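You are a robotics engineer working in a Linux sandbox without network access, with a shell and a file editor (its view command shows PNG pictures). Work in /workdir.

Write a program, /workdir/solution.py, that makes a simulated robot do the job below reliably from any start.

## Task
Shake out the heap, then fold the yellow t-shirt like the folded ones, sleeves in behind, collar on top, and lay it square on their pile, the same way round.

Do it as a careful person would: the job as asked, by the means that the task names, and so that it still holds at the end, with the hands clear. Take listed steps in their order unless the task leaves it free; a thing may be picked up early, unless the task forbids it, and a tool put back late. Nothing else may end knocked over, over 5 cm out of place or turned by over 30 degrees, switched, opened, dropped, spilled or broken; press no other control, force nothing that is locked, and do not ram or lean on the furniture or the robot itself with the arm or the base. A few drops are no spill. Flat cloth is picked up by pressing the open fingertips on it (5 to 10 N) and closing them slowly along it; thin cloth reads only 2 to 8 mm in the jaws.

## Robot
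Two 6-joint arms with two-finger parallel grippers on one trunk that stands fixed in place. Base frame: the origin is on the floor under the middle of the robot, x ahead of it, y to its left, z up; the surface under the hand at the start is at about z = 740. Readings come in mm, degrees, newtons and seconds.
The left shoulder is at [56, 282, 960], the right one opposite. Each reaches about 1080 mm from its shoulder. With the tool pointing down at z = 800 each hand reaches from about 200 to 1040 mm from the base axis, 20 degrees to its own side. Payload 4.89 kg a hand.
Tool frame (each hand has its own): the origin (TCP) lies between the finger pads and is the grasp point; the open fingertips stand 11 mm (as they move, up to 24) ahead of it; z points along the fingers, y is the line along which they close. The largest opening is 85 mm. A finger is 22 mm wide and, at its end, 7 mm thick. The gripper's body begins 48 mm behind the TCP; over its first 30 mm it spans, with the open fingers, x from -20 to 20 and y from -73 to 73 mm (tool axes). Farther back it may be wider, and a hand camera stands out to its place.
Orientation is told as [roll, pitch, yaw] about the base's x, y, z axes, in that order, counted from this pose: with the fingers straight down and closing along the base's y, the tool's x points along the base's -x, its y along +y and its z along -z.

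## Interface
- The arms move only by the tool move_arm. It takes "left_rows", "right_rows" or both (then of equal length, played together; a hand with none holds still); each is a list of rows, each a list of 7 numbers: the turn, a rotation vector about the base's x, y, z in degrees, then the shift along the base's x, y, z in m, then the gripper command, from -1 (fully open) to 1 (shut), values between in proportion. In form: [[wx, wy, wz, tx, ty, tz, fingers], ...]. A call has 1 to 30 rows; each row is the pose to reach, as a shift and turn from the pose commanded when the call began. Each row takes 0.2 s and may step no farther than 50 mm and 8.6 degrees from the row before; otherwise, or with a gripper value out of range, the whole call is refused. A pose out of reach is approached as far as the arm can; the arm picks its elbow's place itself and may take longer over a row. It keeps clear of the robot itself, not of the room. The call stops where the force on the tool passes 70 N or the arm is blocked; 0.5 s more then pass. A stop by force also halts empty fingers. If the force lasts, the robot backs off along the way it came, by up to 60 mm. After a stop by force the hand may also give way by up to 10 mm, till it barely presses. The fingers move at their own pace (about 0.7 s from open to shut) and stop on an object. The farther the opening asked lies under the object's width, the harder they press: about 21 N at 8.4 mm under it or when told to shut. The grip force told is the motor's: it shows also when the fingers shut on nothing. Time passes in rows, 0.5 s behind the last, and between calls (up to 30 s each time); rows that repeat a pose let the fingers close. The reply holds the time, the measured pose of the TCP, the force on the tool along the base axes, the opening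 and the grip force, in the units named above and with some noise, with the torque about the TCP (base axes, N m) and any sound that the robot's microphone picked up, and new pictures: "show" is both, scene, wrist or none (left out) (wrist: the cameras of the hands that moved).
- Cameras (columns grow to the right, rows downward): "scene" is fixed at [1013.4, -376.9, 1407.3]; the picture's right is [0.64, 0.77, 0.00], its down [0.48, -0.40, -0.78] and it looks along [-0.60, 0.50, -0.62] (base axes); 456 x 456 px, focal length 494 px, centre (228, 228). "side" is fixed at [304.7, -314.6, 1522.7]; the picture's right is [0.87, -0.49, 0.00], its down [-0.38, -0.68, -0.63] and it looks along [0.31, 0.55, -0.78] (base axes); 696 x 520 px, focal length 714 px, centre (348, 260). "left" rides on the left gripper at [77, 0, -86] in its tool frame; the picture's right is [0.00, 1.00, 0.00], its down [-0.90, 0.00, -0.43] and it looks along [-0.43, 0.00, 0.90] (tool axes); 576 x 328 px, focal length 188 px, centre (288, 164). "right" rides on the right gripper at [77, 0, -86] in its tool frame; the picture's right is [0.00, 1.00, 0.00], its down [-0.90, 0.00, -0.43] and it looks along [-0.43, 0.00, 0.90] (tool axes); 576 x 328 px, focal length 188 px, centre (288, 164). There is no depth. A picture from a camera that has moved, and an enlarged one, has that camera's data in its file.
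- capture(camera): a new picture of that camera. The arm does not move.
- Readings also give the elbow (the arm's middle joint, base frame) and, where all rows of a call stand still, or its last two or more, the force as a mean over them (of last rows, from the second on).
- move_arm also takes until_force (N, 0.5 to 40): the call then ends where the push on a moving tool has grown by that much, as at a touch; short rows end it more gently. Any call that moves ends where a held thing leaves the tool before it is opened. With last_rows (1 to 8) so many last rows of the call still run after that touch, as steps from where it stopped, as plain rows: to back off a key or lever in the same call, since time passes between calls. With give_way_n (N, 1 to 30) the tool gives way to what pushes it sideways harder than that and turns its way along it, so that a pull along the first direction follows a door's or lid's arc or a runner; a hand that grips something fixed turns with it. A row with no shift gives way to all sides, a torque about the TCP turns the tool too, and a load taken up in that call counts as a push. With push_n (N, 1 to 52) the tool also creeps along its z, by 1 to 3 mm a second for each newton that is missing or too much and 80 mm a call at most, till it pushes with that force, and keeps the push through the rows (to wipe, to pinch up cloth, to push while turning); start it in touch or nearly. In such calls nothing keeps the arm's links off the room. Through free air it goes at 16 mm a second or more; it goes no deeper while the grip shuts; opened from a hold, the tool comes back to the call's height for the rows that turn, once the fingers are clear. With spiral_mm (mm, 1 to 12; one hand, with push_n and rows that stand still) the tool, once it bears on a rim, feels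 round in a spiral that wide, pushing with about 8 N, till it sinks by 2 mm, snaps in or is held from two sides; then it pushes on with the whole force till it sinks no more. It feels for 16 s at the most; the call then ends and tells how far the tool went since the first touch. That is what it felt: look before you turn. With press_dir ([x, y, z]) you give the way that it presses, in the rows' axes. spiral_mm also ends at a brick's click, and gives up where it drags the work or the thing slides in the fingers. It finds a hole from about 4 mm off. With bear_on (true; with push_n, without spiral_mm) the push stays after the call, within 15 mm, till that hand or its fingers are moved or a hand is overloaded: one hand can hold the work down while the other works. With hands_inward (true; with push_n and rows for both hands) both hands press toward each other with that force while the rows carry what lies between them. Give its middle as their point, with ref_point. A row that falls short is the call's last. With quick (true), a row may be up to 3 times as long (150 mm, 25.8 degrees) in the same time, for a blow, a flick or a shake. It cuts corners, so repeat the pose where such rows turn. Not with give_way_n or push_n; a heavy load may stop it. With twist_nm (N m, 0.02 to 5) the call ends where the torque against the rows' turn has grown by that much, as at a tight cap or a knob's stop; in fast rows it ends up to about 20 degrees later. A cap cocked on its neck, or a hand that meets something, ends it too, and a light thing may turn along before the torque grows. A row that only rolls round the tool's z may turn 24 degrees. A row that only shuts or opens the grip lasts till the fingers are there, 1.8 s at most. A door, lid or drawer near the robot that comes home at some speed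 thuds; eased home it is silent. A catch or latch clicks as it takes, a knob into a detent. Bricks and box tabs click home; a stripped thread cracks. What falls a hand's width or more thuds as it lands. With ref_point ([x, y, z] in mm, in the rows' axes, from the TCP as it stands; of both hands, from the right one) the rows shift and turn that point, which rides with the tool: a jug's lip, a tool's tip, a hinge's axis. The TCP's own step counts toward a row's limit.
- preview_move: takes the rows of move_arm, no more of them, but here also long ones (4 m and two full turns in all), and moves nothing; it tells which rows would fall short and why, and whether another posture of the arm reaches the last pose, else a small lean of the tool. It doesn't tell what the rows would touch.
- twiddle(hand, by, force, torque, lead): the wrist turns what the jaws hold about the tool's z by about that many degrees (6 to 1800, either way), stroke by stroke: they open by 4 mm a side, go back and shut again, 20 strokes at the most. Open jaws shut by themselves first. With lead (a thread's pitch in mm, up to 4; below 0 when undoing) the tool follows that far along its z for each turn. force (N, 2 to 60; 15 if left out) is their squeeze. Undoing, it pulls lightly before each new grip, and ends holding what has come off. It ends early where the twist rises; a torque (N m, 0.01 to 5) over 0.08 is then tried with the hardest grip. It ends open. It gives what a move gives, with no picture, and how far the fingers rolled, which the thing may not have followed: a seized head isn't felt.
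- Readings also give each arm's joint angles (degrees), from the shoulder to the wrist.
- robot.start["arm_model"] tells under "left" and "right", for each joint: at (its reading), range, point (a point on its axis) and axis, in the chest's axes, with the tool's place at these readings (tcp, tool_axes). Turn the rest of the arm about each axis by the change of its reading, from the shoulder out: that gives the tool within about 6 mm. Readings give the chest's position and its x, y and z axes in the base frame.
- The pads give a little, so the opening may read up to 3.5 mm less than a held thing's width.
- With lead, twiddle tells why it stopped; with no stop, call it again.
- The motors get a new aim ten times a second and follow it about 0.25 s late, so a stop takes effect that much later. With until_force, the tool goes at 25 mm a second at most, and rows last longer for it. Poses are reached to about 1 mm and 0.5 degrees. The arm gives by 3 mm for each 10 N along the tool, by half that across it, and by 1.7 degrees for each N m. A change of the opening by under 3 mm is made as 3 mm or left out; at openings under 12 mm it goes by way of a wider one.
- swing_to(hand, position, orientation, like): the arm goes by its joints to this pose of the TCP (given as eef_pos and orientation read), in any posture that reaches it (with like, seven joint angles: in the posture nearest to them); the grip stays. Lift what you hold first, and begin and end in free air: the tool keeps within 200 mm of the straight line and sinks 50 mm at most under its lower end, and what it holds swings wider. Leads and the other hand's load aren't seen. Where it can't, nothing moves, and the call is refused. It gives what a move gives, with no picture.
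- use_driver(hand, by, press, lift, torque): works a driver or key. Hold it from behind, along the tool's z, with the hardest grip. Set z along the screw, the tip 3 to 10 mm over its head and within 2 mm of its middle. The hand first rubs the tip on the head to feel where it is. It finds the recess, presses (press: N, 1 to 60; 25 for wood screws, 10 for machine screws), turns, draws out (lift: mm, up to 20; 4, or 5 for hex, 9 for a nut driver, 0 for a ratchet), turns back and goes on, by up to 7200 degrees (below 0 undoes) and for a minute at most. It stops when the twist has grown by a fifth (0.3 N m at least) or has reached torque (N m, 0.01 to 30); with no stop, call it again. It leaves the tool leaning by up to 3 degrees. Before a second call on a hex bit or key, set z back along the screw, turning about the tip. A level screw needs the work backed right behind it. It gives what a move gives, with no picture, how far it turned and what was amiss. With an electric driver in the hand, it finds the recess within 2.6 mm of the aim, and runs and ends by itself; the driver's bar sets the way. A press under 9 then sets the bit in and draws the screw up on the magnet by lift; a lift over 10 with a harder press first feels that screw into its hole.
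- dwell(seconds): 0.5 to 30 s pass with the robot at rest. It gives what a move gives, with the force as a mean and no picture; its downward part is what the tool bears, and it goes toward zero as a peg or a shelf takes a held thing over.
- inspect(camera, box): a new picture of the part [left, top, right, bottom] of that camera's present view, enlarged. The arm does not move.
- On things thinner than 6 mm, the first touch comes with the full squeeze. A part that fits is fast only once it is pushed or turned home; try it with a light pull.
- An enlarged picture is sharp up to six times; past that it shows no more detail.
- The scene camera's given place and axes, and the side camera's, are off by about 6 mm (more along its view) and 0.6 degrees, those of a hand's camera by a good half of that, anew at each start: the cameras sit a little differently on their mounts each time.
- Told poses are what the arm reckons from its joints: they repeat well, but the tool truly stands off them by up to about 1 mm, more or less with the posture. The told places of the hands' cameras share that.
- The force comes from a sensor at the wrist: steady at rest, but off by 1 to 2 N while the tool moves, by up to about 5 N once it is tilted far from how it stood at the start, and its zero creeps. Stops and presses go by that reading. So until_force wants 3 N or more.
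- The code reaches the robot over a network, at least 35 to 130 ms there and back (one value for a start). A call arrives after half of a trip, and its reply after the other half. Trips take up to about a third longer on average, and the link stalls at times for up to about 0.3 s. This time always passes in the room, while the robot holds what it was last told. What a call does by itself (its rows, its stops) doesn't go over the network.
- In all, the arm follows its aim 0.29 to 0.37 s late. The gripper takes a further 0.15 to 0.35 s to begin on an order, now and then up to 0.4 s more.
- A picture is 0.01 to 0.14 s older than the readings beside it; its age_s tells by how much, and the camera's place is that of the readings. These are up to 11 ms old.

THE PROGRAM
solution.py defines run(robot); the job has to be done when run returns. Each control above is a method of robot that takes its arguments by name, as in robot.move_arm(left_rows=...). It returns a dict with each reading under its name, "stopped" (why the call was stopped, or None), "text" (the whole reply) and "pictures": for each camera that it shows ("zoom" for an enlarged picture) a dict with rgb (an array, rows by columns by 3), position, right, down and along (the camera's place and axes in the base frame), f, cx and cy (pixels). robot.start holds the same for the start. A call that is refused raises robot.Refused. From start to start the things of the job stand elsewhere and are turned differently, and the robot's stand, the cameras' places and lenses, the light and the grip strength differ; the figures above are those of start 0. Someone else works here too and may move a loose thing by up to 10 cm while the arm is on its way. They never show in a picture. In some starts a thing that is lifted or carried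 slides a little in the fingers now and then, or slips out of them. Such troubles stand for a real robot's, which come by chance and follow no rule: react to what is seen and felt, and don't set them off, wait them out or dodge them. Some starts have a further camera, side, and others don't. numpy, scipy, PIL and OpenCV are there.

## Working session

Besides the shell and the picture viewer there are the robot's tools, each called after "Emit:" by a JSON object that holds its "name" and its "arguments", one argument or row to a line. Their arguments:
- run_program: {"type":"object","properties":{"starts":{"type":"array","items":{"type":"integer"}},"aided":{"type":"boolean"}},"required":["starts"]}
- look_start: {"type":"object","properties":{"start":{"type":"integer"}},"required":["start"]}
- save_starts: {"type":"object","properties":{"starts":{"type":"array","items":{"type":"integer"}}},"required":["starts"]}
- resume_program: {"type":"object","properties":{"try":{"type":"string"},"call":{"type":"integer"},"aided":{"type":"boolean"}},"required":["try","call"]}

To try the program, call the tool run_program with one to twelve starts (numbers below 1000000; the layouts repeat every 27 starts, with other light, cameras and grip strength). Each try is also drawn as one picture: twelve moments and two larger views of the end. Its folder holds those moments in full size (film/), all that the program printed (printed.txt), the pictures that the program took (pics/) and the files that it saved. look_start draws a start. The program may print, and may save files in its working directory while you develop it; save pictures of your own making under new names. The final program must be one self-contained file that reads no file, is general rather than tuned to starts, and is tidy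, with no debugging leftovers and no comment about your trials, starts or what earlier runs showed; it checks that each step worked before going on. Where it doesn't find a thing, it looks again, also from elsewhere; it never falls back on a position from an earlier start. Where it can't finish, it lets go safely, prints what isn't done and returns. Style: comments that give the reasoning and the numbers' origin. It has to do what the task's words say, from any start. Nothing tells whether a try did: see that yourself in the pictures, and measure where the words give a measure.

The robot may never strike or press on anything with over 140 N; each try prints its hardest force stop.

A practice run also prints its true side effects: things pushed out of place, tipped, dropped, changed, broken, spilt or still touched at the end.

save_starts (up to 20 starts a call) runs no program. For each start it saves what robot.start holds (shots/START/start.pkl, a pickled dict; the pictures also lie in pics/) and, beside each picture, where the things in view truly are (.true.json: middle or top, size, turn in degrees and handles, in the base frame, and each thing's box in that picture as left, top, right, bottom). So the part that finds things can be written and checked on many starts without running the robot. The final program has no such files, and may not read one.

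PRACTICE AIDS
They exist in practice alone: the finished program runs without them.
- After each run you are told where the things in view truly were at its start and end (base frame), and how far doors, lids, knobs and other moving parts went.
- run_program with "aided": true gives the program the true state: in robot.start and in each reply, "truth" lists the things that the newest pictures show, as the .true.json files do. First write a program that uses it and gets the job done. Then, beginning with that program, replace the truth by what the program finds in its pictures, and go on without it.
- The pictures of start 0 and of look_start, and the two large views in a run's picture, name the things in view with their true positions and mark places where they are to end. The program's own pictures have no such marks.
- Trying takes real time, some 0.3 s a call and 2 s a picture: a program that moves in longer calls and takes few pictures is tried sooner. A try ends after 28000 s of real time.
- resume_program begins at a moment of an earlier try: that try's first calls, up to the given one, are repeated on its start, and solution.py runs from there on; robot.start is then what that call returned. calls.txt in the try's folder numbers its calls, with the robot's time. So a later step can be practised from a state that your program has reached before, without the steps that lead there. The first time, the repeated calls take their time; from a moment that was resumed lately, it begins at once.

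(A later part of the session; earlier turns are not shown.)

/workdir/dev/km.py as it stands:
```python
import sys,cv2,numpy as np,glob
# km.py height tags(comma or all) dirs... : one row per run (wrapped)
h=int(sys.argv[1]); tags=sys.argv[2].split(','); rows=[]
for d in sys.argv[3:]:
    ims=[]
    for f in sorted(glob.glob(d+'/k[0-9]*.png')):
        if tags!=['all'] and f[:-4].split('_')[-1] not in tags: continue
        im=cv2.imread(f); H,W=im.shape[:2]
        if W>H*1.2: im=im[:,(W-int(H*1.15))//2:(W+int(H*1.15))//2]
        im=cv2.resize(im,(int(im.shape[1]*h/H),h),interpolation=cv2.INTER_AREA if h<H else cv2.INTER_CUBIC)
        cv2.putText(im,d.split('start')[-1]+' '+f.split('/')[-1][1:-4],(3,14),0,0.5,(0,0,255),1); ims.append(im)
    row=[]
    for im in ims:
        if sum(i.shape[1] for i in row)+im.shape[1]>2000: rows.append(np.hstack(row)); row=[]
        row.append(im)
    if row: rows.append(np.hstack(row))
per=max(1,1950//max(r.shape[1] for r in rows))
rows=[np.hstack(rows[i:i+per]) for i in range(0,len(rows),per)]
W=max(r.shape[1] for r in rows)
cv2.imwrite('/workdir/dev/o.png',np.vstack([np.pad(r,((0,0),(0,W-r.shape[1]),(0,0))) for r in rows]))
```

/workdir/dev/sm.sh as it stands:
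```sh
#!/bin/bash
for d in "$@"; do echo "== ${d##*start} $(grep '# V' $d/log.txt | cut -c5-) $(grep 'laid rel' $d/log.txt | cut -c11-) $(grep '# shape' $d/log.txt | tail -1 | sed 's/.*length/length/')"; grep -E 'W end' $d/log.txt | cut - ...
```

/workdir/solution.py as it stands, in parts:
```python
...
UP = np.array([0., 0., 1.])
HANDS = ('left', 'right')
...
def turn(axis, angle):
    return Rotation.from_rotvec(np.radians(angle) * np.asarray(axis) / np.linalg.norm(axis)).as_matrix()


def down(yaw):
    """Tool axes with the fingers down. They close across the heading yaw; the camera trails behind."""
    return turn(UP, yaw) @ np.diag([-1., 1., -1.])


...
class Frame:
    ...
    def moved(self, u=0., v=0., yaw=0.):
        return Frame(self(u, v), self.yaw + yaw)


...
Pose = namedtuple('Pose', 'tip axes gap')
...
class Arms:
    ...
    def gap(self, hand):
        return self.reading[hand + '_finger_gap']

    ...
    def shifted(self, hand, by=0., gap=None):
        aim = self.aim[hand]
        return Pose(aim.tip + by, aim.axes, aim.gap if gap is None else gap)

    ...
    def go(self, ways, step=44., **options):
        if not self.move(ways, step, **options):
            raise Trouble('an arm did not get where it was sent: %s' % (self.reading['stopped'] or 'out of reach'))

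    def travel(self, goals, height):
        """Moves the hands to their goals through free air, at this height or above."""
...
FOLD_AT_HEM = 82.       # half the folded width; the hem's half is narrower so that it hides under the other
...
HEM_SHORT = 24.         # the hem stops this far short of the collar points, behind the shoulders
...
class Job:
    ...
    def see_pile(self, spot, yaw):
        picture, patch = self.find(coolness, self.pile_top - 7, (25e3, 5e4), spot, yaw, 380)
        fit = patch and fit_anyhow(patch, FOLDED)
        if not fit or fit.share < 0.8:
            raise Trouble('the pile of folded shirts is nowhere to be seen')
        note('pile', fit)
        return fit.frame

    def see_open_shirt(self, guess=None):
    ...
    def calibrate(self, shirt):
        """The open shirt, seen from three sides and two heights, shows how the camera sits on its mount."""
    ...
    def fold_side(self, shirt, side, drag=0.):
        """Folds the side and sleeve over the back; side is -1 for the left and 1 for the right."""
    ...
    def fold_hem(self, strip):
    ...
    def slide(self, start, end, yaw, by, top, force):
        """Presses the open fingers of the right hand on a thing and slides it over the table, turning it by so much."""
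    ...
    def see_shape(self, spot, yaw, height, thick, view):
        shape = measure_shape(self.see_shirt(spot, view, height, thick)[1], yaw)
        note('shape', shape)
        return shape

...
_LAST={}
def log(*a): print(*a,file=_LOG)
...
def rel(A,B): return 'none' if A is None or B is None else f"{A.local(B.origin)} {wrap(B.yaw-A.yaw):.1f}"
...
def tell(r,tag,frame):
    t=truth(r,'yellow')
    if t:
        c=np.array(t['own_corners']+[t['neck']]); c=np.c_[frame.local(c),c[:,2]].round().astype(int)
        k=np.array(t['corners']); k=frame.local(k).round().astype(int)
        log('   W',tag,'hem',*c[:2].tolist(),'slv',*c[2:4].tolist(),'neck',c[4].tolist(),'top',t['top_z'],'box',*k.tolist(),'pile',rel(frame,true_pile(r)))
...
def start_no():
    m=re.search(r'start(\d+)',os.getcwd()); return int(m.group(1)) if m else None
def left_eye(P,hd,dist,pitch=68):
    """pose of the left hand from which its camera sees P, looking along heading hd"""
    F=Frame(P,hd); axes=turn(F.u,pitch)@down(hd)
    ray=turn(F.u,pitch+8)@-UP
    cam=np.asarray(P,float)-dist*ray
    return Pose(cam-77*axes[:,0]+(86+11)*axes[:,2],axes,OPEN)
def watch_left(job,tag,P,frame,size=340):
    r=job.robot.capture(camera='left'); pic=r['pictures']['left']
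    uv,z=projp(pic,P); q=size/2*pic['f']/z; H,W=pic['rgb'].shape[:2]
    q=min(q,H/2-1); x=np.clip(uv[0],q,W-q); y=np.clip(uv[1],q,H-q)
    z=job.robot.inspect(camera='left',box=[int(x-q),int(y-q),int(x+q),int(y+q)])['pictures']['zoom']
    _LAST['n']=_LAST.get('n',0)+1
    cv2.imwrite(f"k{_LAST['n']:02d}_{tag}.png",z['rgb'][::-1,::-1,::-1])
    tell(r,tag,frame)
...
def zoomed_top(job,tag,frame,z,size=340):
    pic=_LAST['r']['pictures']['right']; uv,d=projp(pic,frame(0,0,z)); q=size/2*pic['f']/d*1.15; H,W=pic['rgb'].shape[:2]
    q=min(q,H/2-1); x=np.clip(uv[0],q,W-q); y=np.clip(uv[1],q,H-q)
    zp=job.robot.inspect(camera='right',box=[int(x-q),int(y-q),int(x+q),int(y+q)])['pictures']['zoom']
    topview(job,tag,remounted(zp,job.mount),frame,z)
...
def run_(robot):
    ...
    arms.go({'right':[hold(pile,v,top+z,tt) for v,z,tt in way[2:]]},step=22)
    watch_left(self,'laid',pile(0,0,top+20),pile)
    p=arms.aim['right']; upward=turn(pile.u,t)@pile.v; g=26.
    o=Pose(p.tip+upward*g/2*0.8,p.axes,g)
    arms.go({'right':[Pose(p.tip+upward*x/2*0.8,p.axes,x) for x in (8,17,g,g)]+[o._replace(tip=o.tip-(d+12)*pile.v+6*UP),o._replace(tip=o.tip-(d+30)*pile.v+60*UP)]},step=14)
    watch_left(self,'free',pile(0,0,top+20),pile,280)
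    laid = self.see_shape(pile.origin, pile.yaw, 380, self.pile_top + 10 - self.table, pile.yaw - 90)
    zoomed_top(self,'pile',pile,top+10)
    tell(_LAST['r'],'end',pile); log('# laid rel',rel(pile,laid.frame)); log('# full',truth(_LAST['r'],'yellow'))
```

View /workdir/dev/o.png

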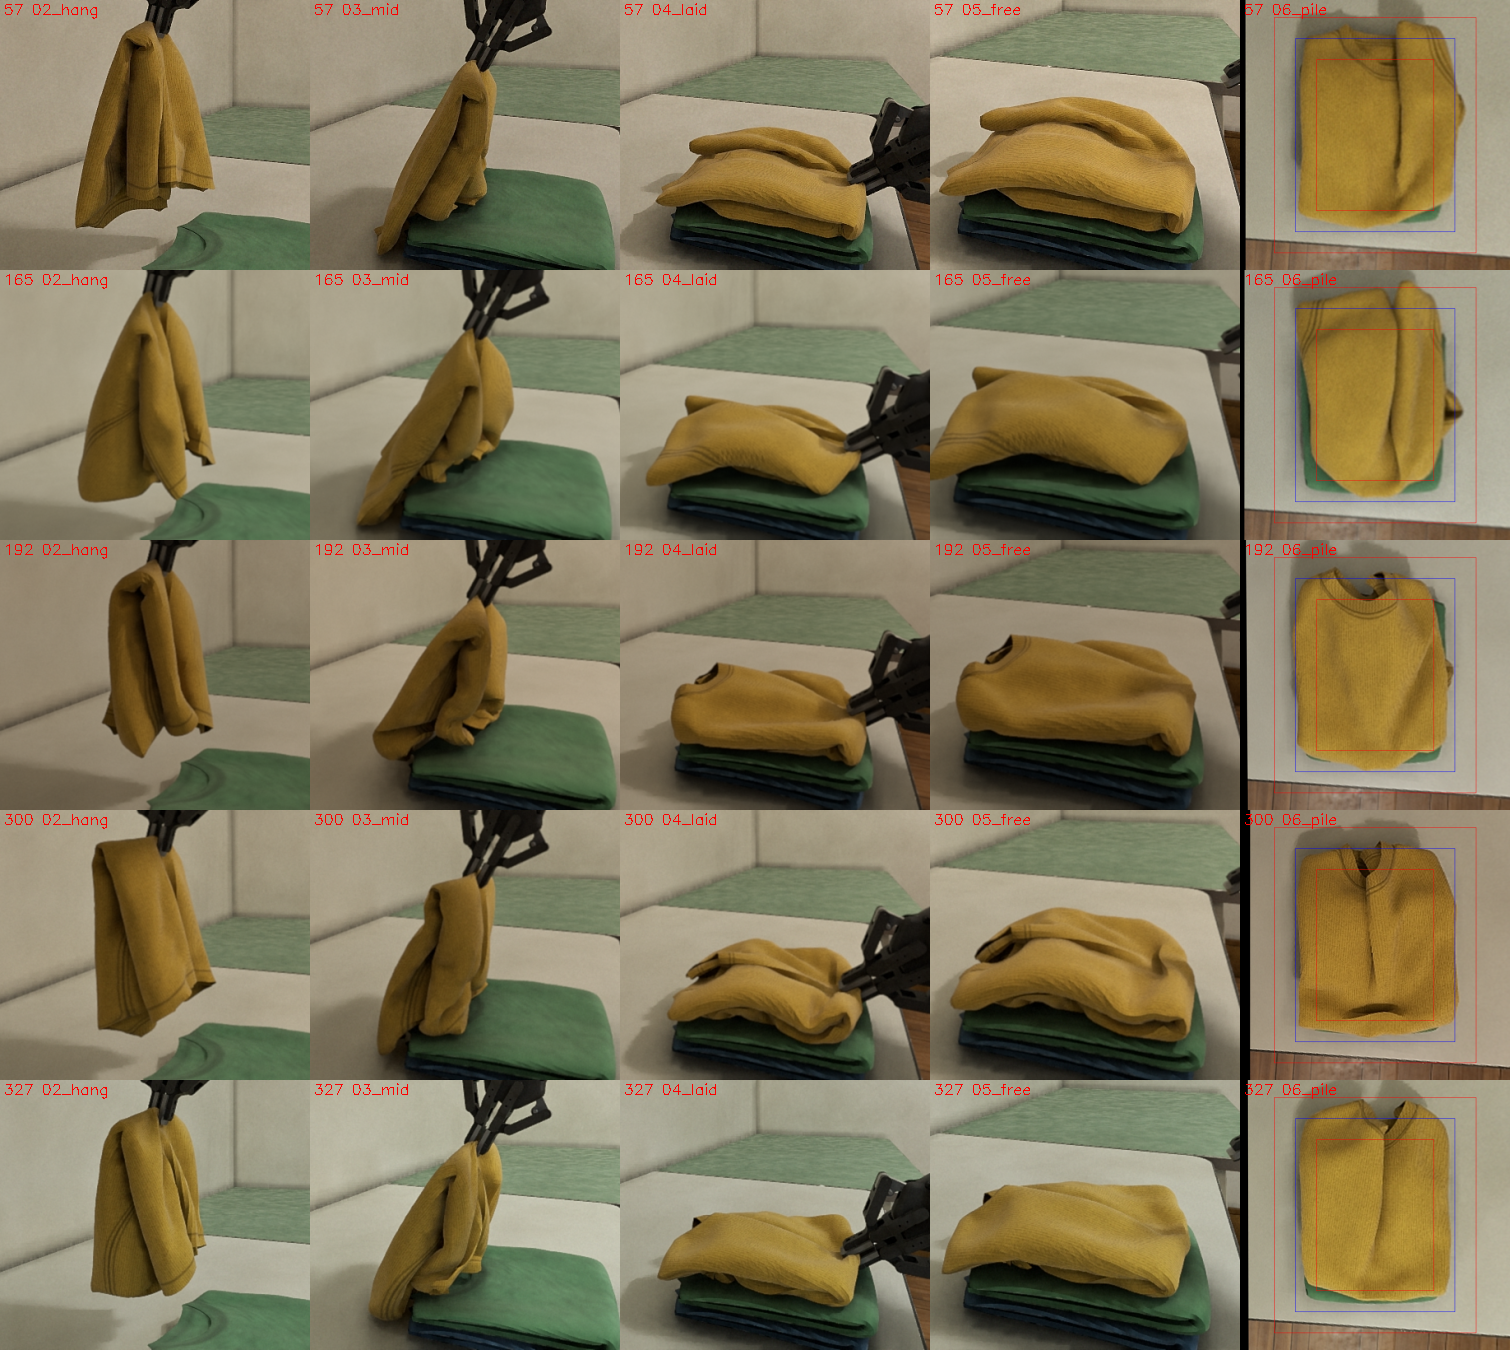

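```bash
cd /workdir && cat > dev/src/t6.py <<'E'
B=dict(hem=74,short=14,depth=30,arc=120,land=120,tip=25,apart=55,lean=46)
VARS=[{},dict(hem=70),dict(hem=78),dict(apart=45),dict(apart=66),dict(depth=42),dict(arc=40),dict(arc=170),dict(tip=0),dict(tip=50),dict(land=100),dict(short=28)]
_pinch0=Job.pinch
def _pinch(self,grips,gap=40.):
    for k in range(3):
        if _pinch0(self,grips,gap): return True
        log('# MISS',[self.arms.gap(h) for h in grips])
        self.arms.go({h:[self.arms.shifted(h,4*UP,gap)]*4+[self.arms.shifted(h,40*UP,gap)] for h in grips},step=14)
Job.pinch=_pinch
def run(robot):
    try: run_(robot)
    except Exception as e:
        import traceback; log(traceback.format_exc()); print('EXC',repr(e)[:100])
def run_(robot):
    global FOLD_AT_HEM,HEM_SHORT
    n=start_no(); V={**B,**VARS[(n//27-1)%len(VARS)]}
    log('# V',VARS[(n//27-1)%len(VARS)]); FOLD_AT_HEM=V['hem']; HEM_SHORT=V['short']
    def hold(h,f,v,z,tip=0.,gap=0.):
        axes=down(f.yaw-90); u=V['apart']
        if h=='right': return Pose(f(u,v,z),turn(f.u,tip)@axes,gap)
        axes=turn(f.u,tip)@turn(f.v,-V['lean'])@axes
        return Pose(f(-u,v,z)-11*axes[:,0],axes,gap)
    self=Job(robot); top=self.pile_top=780.; arms=self.arms; T=self.table
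    shirt = self.see_open_shirt().frame
    self.calibrate(shirt)
    pile = self.see_pile(None, 0.)
    shirt = self.see_open_shirt(shirt).frame
    shirt = self.fold_side(shirt, -1, 65)
    shirt = self.fold_side(shirt, 1)
    strip = self.see_shape(shirt(0, 225), shirt.yaw, 380, 6, shirt.yaw + 90)
    zoomed_top(self,'hem',strip.frame.moved(v=130),T+5); zoomed_top(self,'sleeves',strip.frame.moved(v=320),T+5)
    frame = self.fold_hem(strip)
    bundle = self.see_shape(frame(0, 335), frame.yaw, 340, 10, frame.yaw)
    goal=bundle.frame(20,55)
    self.slide(bundle.frame(0,105), goal, bundle.frame.yaw, -180, T + 15, 4)
    bundle = self.see_shape(goal, bundle.frame.yaw - 175, 340, 10, bundle.frame.yaw - 90)
    zoomed_top(self,'bundle',bundle.frame.moved(v=114),T+10)
    f=bundle.frame.moved(yaw=180); d=V['depth']; L=bundle.length; G=d+26
    arms.travel({h:hold(h,f,-d+G/2,T+60,0,G) for h in HANDS},T+70)
    arms.go({h:[hold(h,f,-d+G/2,T+20,0,G)] for h in HANDS},step=20)
    arms.go({h:[hold(h,f,-d+G/2,T+5,0,G)]*3 for h in HANDS},step=5)
    arms.go({h:[hold(h,f,-d+g/2,T+5,0,g) for g in list(np.linspace(G,0,9)[1:])+[0,0,0]] for h in HANDS})
    H=L-d+20
    arms.go({h:[hold(h,f,-d-V['arc']*(1-np.cos(a)),T+5+(H+55)*np.sin(a)) for a in np.linspace(0,np.pi/2,12)[1:]] for h in HANDS})
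    e=-114+d-4; t=V['tip']; l=V['land']
    arms.go({h:[hold(h,pile,l,top+H+15,min(t,10))] for h in HANDS},step=30)
    tell(robot.capture(camera='right'),'hang',pile)
    way=[(l-5,H-18,min(t,12)),(l+(e-l)*0.35,0.66*H,t*0.5),(l+(e-l)*0.76,0.31*H,t*0.8),(e,12,t)]
    arms.go({h:[hold(h,pile,v,top+z,tt) for v,z,tt in way] for h in HANDS},step=22)
    upward=turn(pile.u,t)@pile.v; g=26.; W={}
    for h in HANDS:
        p=arms.aim[h]; k=0.8*np.sin(np.radians(t)); o=Pose(p.tip+upward*g/2*k,p.axes,g)
        W[h]=[Pose(p.tip+upward*x/2*k,p.axes,x) for x in (8,17,g,g)]+[o._replace(tip=o.tip-(d+8)*pile.v+8*UP),o._replace(tip=o.tip-(d+20)*pile.v+70*UP)]
    arms.go(W,step=14)
    arms.go({'left':[left_eye(pile(0,0,800),pile.yaw-80,400,62)]})
    watch_left(self,'free',pile(0,0,top+20),pile,280)
    laid = self.see_shape(pile.origin, pile.yaw, 380, self.pile_top + 10 - self.table, pile.yaw - 90)
    zoomed_top(self,'pile',pile,top+10)
    tell(_LAST['r'],'end',pile); log('# laid rel',rel(pile,laid.frame))
E
cat dev/src/{a_base,b_vision,c_job,z_dbg,t6}.py > solution.py; python3 -c "import ast;ast.parse(open('solution.py').read())"
```

```text
(no output)
```

Emit:
{"name": "run_program", "arguments": {
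  "starts": [30,57,84,111,138,165,192,219,246,273,300,327],
  "aided": true
}}

```text
start 30: the program ran to its end; ended at 127 s after 61 calls; force stops 0; side effects: none; picture: runs/022_start30/film.png
truly, at the start (base frame, mm): yellow t-shirt middle [643.0, 23.0, 742.0], its own corners (two of the hem, then the upper outer ends) [[591.0, -257.0, 742.0], [361.0, -16.0, 742.0], [552.0, 285.0, 743.0], [900.0, -80.0, 743.0]], the middle of its top edge [790.0, 163.0, 742.0], 100% lying open; folded green t-shirt middle [796.0, -370.0, 771.0], turned -42.0 degrees; folded blue t-shirt middle [809.0, -365.0, 750.0], turned -44.0 degrees
truly, at the end (base frame, mm): yellow t-shirt middle [792.0, -371.0, 794.0], its own corners (two of the hem, then the upper outer ends) [[820.0, -310.0, 785.0], [868.0, -357.0, 786.0], [807.0, -303.0, 793.0], [852.0, -341.0, 783.0]], the middle of its top edge [879.0, -282.0, 768.0], 31% lying open; folded green t-shirt middle [796.0, -370.0, 771.0], turned -42.0 degrees; folded blue t-shirt middle [809.0, -365.0, 750.0], turned -44.0 degrees

start 57: the program ran to its end; ended at 130 s after 63 calls; force stops 0; side effects: none; picture: runs/022_start57/film.png
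truly, at the start (base frame, mm): yellow t-shirt middle [643.0, 23.0, 742.0], its own corners (two of the hem, then the upper outer ends) [[591.0, -257.0, 742.0], [361.0, -16.0, 742.0], [552.0, 285.0, 743.0], [900.0, -80.0, 743.0]], the middle of its top edge [790.0, 163.0, 742.0], 100% lying open; folded green t-shirt middle [796.0, -370.0, 771.0], turned -42.0 degrees; folded blue t-shirt middle [809.0, -365.0, 750.0], turned -44.0 degrees
truly, at the end (base frame, mm): yellow t-shirt middle [794.0, -362.0, 795.0], its own corners (two of the hem, then the upper outer ends) [[835.0, -298.0, 783.0], [883.0, -334.0, 785.0], [801.0, -294.0, 798.0], [859.0, -320.0, 790.0]], the middle of its top edge [864.0, -270.0, 773.0], 27% lying open; folded green t-shirt middle [796.0, -370.0, 771.0], turned -42.0 degrees; folded blue t-shirt middle [809.0, -365.0, 750.0], turned -44.0 degrees

start 84: the program ran to its end; ended at 122 s after 61 calls; force stops 0; side effects: none; picture: runs/022_start84/film.png
truly, at the start (base frame, mm): yellow t-shirt middle [643.0, 23.0, 742.0], its own corners (two of the hem, then the upper outer ends) [[591.0, -257.0, 742.0], [361.0, -16.0, 742.0], [552.0, 285.0, 743.0], [900.0, -80.0, 743.0]], the middle of its top edge [790.0, 163.0, 742.0], 100% lying open; folded green t-shirt middle [796.0, -370.0, 771.0], turned -42.0 degrees; folded blue t-shirt middle [809.0, -365.0, 750.0], turned -44.0 degrees
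truly, at the end (base frame, mm): yellow t-shirt middle [798.0, -363.0, 795.0], its own corners (two of the hem, then the upper outer ends) [[793.0, -252.0, 787.0], [907.0, -357.0, 787.0], [826.0, -301.0, 794.0], [839.0, -335.0, 788.0]], the middle of its top edge [872.0, -277.0, 770.0], 30% lying open; folded green t-shirt middle [796.0, -370.0, 771.0], turned -42.0 degrees; folded blue t-shirt middle [809.0, -365.0, 750.0], turned -44.0 degrees

start 111: the program ran to its end; ended at 119 s after 55 calls; force stops 0; side effects: kid tee is still touched; picture: runs/022_start111/film.png
truly, at the start (base frame, mm): yellow t-shirt middle [643.0, 23.0, 742.0], its own corners (two of the hem, then the upper outer ends) [[591.0, -257.0, 742.0], [361.0, -16.0, 742.0], [552.0, 285.0, 743.0], [900.0, -80.0, 743.0]], the middle of its top edge [790.0, 163.0, 742.0], 100% lying open; folded green t-shirt middle [796.0, -370.0, 771.0], turned -42.0 degrees; folded blue t-shirt middle [809.0, -365.0, 750.0], turned -44.0 degrees
truly, at the end (base frame, mm): yellow t-shirt middle [795.0, -367.0, 794.0], its own corners (two of the hem, then the upper outer ends) [[803.0, -277.0, 785.0], [878.0, -338.0, 786.0], [832.0, -297.0, 788.0], [854.0, -341.0, 795.0]], the middle of its top edge [872.0, -276.0, 770.0], 31% lying open; folded green t-shirt middle [796.0, -370.0, 771.0], turned -42.0 degrees; folded blue t-shirt middle [809.0, -365.0, 750.0], turned -44.0 degrees
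EXC Trouble('an arm did not get where it was sent: out of reach')

start 138: the program ran to its end; ended at 123 s after 59 calls; force stops 0; side effects: none; picture: runs/022_start138/film.png
truly, at the start (base frame, mm): yellow t-shirt middle [643.0, 23.0, 742.0], its own corners (two of the hem, then the upper outer ends) [[591.0, -257.0, 742.0], [361.0, -16.0, 742.0], [552.0, 285.0, 743.0], [900.0, -80.0, 743.0]], the middle of its top edge [790.0, 163.0, 742.0], 100% lying open; folded green t-shirt middle [796.0, -370.0, 771.0], turned -42.0 degrees; folded blue t-shirt middle [809.0, -365.0, 750.0], turned -44.0 degrees
truly, at the end (base frame, mm): yellow t-shirt middle [795.0, -364.0, 794.0], its own corners (two of the hem, then the upper outer ends) [[795.0, -258.0, 786.0], [900.0, -352.0, 790.0], [817.0, -305.0, 791.0], [851.0, -347.0, 793.0]], the middle of its top edge [870.0, -274.0, 773.0], 30% lying open; folded green t-shirt middle [796.0, -370.0, 771.0], turned -42.0 degrees; folded blue t-shirt middle [809.0, -365.0, 750.0], turned -44.0 degrees

start 165: the program ran to its end; ended at 126 s after 61 calls; force stops 0; side effects: none; picture: runs/022_start165/film.png
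truly, at the start (base frame, mm): yellow t-shirt middle [643.0, 23.0, 742.0], its own corners (two of the hem, then the upper outer ends) [[591.0, -257.0, 742.0], [361.0, -16.0, 742.0], [552.0, 285.0, 743.0], [900.0, -80.0, 743.0]], the middle of its top edge [790.0, 163.0, 742.0], 100% lying open; folded green t-shirt middle [796.0, -370.0, 771.0], turned -42.0 degrees; folded blue t-shirt middle [809.0, -365.0, 750.0], turned -44.0 degrees
truly, at the end (base frame, mm): yellow t-shirt middle [795.0, -375.0, 794.0], its own corners (two of the hem, then the upper outer ends) [[827.0, -297.0, 791.0], [883.0, -351.0, 787.0], [795.0, -314.0, 802.0], [845.0, -343.0, 788.0]], the middle of its top edge [894.0, -296.0, 777.0], 29% lying open; folded green t-shirt middle [796.0, -370.0, 771.0], turned -42.0 degrees; folded blue t-shirt middle [809.0, -365.0, 750.0], turned -44.0 degrees

start 192: the program ran to its end; ended at 126 s after 61 calls; force stops 0; side effects: none; picture: runs/022_start192/film.png
truly, at the start (base frame, mm): yellow t-shirt middle [643.0, 23.0, 742.0], its own corners (two of the hem, then the upper outer ends) [[591.0, -257.0, 742.0], [361.0, -16.0, 742.0], [552.0, 285.0, 743.0], [900.0, -80.0, 743.0]], the middle of its top edge [790.0, 163.0, 742.0], 100% lying open; folded green t-shirt middle [796.0, -370.0, 771.0], turned -42.0 degrees; folded blue t-shirt middle [809.0, -365.0, 750.0], turned -44.0 degrees
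truly, at the end (base frame, mm): yellow t-shirt middle [800.0, -366.0, 794.0], its own corners (two of the hem, then the upper outer ends) [[809.0, -273.0, 787.0], [888.0, -349.0, 787.0], [818.0, -301.0, 794.0], [862.0, -354.0, 790.0]], the middle of its top edge [877.0, -280.0, 769.0], 29% lying open; folded green t-shirt middle [796.0, -370.0, 771.0], turned -42.0 degrees; folded blue t-shirt middle [809.0, -365.0, 750.0], turned -44.0 degrees

start 219: the program ran to its end; ended at 127 s after 61 calls; force stops 0; side effects: none; picture: runs/022_start219/film.png
truly, at the start (base frame, mm): yellow t-shirt middle [643.0, 23.0, 742.0], its own corners (two of the hem, then the upper outer ends) [[591.0, -257.0, 742.0], [361.0, -16.0, 742.0], [552.0, 285.0, 743.0], [900.0, -80.0, 743.0]], the middle of its top edge [790.0, 163.0, 742.0], 100% lying open; folded green t-shirt middle [796.0, -370.0, 771.0], turned -42.0 degrees; folded blue t-shirt middle [809.0, -365.0, 750.0], turned -44.0 degrees
truly, at the end (base frame, mm): yellow t-shirt middle [794.0, -370.0, 796.0], its own corners (two of the hem, then the upper outer ends) [[806.0, -271.0, 789.0], [894.0, -345.0, 786.0], [813.0, -307.0, 794.0], [854.0, -343.0, 789.0]], the middle of its top edge [879.0, -285.0, 779.0], 29% lying open; folded green t-shirt middle [796.0, -370.0, 771.0], turned -42.0 degrees; folded blue t-shirt middle [809.0, -365.0, 750.0], turned -44.0 degrees

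start 246: the program ran to its end; ended at 125 s after 61 calls; force stops 0; side effects: none; picture: runs/022_start246/film.png
truly, at the start (base frame, mm): yellow t-shirt middle [643.0, 23.0, 742.0], its own corners (two of the hem, then the upper outer ends) [[591.0, -257.0, 742.0], [361.0, -16.0, 742.0], [552.0, 285.0, 743.0], [900.0, -80.0, 743.0]], the middle of its top edge [790.0, 163.0, 742.0], 100% lying open; folded green t-shirt middle [796.0, -370.0, 771.0], turned -42.0 degrees; folded blue t-shirt middle [809.0, -365.0, 750.0], turned -44.0 degrees
truly, at the end (base frame, mm): yellow t-shirt middle [793.0, -371.0, 794.0], its own corners (two of the hem, then the upper outer ends) [[794.0, -280.0, 789.0], [869.0, -337.0, 785.0], [830.0, -309.0, 795.0], [847.0, -342.0, 789.0]], the middle of its top edge [879.0, -284.0, 773.0], 31% lying open; folded green t-shirt middle [796.0, -370.0, 771.0], turned -42.0 degrees; folded blue t-shirt middle [809.0, -365.0, 750.0], turned -44.0 degrees

start 273: the program ran to its end; ended at 113 s after 54 calls; force stops 0; side effects: kid tee is still touched; picture: runs/022_start273/film.png
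truly, at the start (base frame, mm): yellow t-shirt middle [643.0, 23.0, 742.0], its own corners (two of the hem, then the upper outer ends) [[591.0, -257.0, 742.0], [361.0, -16.0, 742.0], [552.0, 285.0, 743.0], [900.0, -80.0, 743.0]], the middle of its top edge [790.0, 163.0, 742.0], 100% lying open; folded green t-shirt middle [796.0, -370.0, 771.0], turned -42.0 degrees; folded blue t-shirt middle [809.0, -365.0, 750.0], turned -44.0 degrees
truly, at the end (base frame, mm): yellow t-shirt middle [812.0, -357.0, 800.0], its own corners (two of the hem, then the upper outer ends) [[814.0, -282.0, 784.0], [902.0, -345.0, 784.0], [865.0, -308.0, 783.0], [856.0, -339.0, 782.0]], the middle of its top edge [881.0, -280.0, 751.0], 27% lying open; folded green t-shirt middle [796.0, -370.0, 771.0], turned -42.0 degrees; folded blue t-shirt middle [809.0, -365.0, 750.0], turned -44.0 degrees
EXC Trouble('an arm did not get where it was sent: out of reach')

start 300: the program ran to its end; ended at 130 s after 61 calls; force stops 0; side effects: none; picture: runs/022_start300/film.png
truly, at the start (base frame, mm): yellow t-shirt middle [643.0, 23.0, 742.0], its own corners (two of the hem, then the upper outer ends) [[591.0, -257.0, 742.0], [361.0, -16.0, 742.0], [552.0, 285.0, 743.0], [900.0, -80.0, 743.0]], the middle of its top edge [790.0, 163.0, 742.0], 100% lying open; folded green t-shirt middle [796.0, -370.0, 771.0], turned -42.0 degrees; folded blue t-shirt middle [809.0, -365.0, 750.0], turned -44.0 degrees
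truly, at the end (base frame, mm): yellow t-shirt middle [789.0, -375.0, 798.0], its own corners (two of the hem, then the upper outer ends) [[806.0, -316.0, 785.0], [876.0, -359.0, 787.0], [807.0, -316.0, 801.0], [837.0, -343.0, 785.0]], the middle of its top edge [876.0, -293.0, 783.0], 29% lying open; folded green t-shirt middle [796.0, -370.0, 771.0], turned -42.0 degrees; folded blue t-shirt middle [809.0, -365.0, 750.0], turned -44.0 degrees

start 327: the program ran to its end; ended at 127 s after 60 calls; force stops 0; side effects: none; picture: runs/022_start327/film.png
truly, at the start (base frame, mm): yellow t-shirt middle [643.0, 23.0, 742.0], its own corners (two of the hem, then the upper outer ends) [[591.0, -257.0, 742.0], [361.0, -16.0, 742.0], [552.0, 285.0, 743.0], [900.0, -80.0, 743.0]], the middle of its top edge [790.0, 163.0, 742.0], 100% lying open; folded green t-shirt middle [796.0, -370.0, 771.0], turned -42.0 degrees; folded blue t-shirt middle [809.0, -365.0, 750.0], turned -44.0 degrees
truly, at the end (base frame, mm): yellow t-shirt middle [790.0, -369.0, 795.0], its own corners (two of the hem, then the upper outer ends) [[812.0, -298.0, 790.0], [866.0, -338.0, 786.0], [798.0, -303.0, 804.0], [854.0, -351.0, 789.0]], the middle of its top edge [870.0, -273.0, 769.0], 29% lying open; folded green t-shirt middle [796.0, -370.0, 771.0], turned -42.0 degrees; folded blue t-shirt middle [809.0, -365.0, 750.0], turned -44.0 degrees
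```

```bash
cd /workdir; dev/sm.sh runs/022_start{30,57,84,138,165,192,219,246,300,327}; grep -h -E 'MISS|>>' runs/022_start*/log.txt | cut -c1-200 | sort | uniq -c; grep -B4 'W hang' runs/022_start30/log.txt | cut -c1-220; python3 dev/km.py 320 free,pile runs/022_start{30,57,84,138,165,192,219,246,300,327}
```

```text
== 30 {}  [   2.8 -114.6] 0.9 length=235.80 widths=[180.5 210.3] bulge=1.91)
hem [-22, 62, 785] [45, 58, 786] slv [-36, 59, 793] [23, 60, 783] neck [4, 122, 768] top 815.0 box [-105, 114] [-80, -109] [78, -101] [95, 117] pile [-0.1  1.2] -0.7
== 57 {'hem': 70}  [   0.8 -106. ] 1.7 length=228.54 widths=[160.6 203.1] bulge=4.66)
hem [-19, 80, 783] [41, 84, 785] slv [-47, 61, 798] [14, 79, 790] neck [-15, 120, 773] top 816.0 box [-102, 98] [-79, -98] [73, -92] [86, 118] pile [-1.3 -0.2] -1.1
== 84 {'hem': 78}  [   3. -104.] 0.7 length=224.17 widths=[177.9 226.8] bulge=3.71)
hem [-79, 87, 787] [75, 83, 787] slv [-22, 72, 794] [10, 55, 788] neck [-3, 120, 770] top 823.0 box [-105, 112] [-84, -91] [84, -89] [107, 104] pile [0.  0.1] -1.1
== 138 {'apart': 66}  [   1.8 -105.4] 1.3 length=230.95 widths=[181.9 220. ] bulge=5.93)
hem [-75, 84, 786] [66, 83, 790] slv [-28, 63, 791] [25, 54, 793] neck [-8, 122, 773] top 816.0 box [-109, 108] [-85, -100] [85, -94] [103, 107] pile [-0.8  0.6] -0.7
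== 165 {'depth': 42}  [   2.6 -110.9] -3.0 length=242.36 widths=[175.9 206.5] bulge=1.51)
hem [-25, 77, 791] [52, 73, 787] slv [-38, 43, 802] [19, 54, 788] neck [24, 122, 777] top 818.0 box [-81, 109] [-82, -97] [74, -102] [103, 104] pile [-0.4  1.3] -0.7
== 192 {'arc': 40}  [   1.2 -104.1] -1.7 length=227.06 widths=[174.8 210.9] bulge=1.46)
hem [-53, 82, 787] [56, 75, 787] slv [-28, 66, 794] [40, 55, 790] neck [3, 121, 769] top 817.0 box [-96, 113] [-73, -96] [74, -102] [104, 111] pile [ 0.1 -0.5] -1.3
== 219 {'arc': 170}  [   4.1 -110.6] -0.0 length=239.52 widths=[171.8 214.1] bulge=1.84)
hem [-57, 82, 789] [58, 84, 786] slv [-28, 60, 794] [26, 59, 789] neck [7, 119, 779] top 818.0 box [-102, 105] [-81, -95] [78, -105] [108, 104] pile [0.3 0.9] -1.2
== 246 {'tip': 0}  [   1.1 -115.5] 1.6 length=235.12 widths=[174.2 222.7] bulge=3.02)
hem [-59, 67, 789] [35, 74, 785] slv [-13, 69, 795] [22, 55, 789] neck [8, 120, 773] top 816.0 box [-93, 115] [-82, -105] [76, -110] [114, 105] pile [1.8 0.6] -0.8
== 300 {'land': 100}  [   6.5 -117.5] 2.1 length=238.22 widths=[177.3 214. ] bulge=1.88)
hem [-28, 50, 785] [53, 63, 787] slv [-28, 51, 801] [13, 50, 785] neck [9, 113, 783] top 819.0 box [-102, 105] [-77, -102] [84, -101] [97, 109] pile [-0.5  2.7] -1.0
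== 327 {'short': 28}  [   6.  -110.7] 3.4 length=239.21 widths=[176.3 201.2] bulge=2.01)
hem [-34, 66, 790] [33, 71, 786] slv [-42, 53, 804] [32, 53, 789] neck [-7, 123, 769] top 822.0 box [-106, 110] [-76, -103] [82, -102] [94, 116] pile [0.5 1. ] -1.1
      1       >> ['left hand out of reach, approached as far as the arm can: row 15 (row 15: joint 3 at its end (1 is at the shoulder); short by 7.0 mm and 1.0 degrees)']
      1       >> ['left hand out of reach, approached as far as the arm can: row 6 (row 6: joint 3 at its end (1 is at the shoulder); short by 5.0 mm and 0.0 degrees)']
  [ 707r 103.8s] n=5 ok=True  | l tip [669.6 182.  755.3] miss 2.4 F [-0.9  0.1  4. ] g 56.0/0.8 sf -410 | r tip [745.6 112.9 747.8] miss 2.8 F [-1.2 -0.2  5.3] g 56.8/1.6 sf -43
  [ 759r 106.8s] n=11 ok=True  | l tip [651.5 161.6 755.5] miss 2.7 F [0.7 0.1 3.3] g 7.6/9.5 sf -412 | r tip [727.1  92.8 748.7] miss 3.8 F [0.6 1.7 6.6] g 6.8/13.8 sf -47
  [ 807r 109.7s] n=11 ok=True  | l tip [ 570.2   72.3 1031.3] miss 0.3 F [-0.8  0.3 -1.6] g 7.2/7.8 sf -418 | r tip [ 646.2    3.4 1023.4] miss 0.5 F [ 0.2 -0.1  0.7] g 6.0/10.9 sf -64
  [ 843r 113.2s] n=14 ok=True  | l tip [ 837.7 -251.3 1025.4] miss 0.9 F [-1.2 -0.2 -1.3] g 7.2/7.8 sf -26 | r tip [ 915.5 -317.6 1017.9] miss 0.7 F [-0.4 -0.3  1.2] g 6.0/10.6 sf -21
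   W hang hem [-23, 110, 849] [42, 111, 834] slv [-30, 126, 873] [27, 119, 858] neck [-1, 134, 797] top 1037.0 box [-111, 130] [-92, 89] [69, 71] [85, 128] pile [-0.1  1.2] -0.7
```

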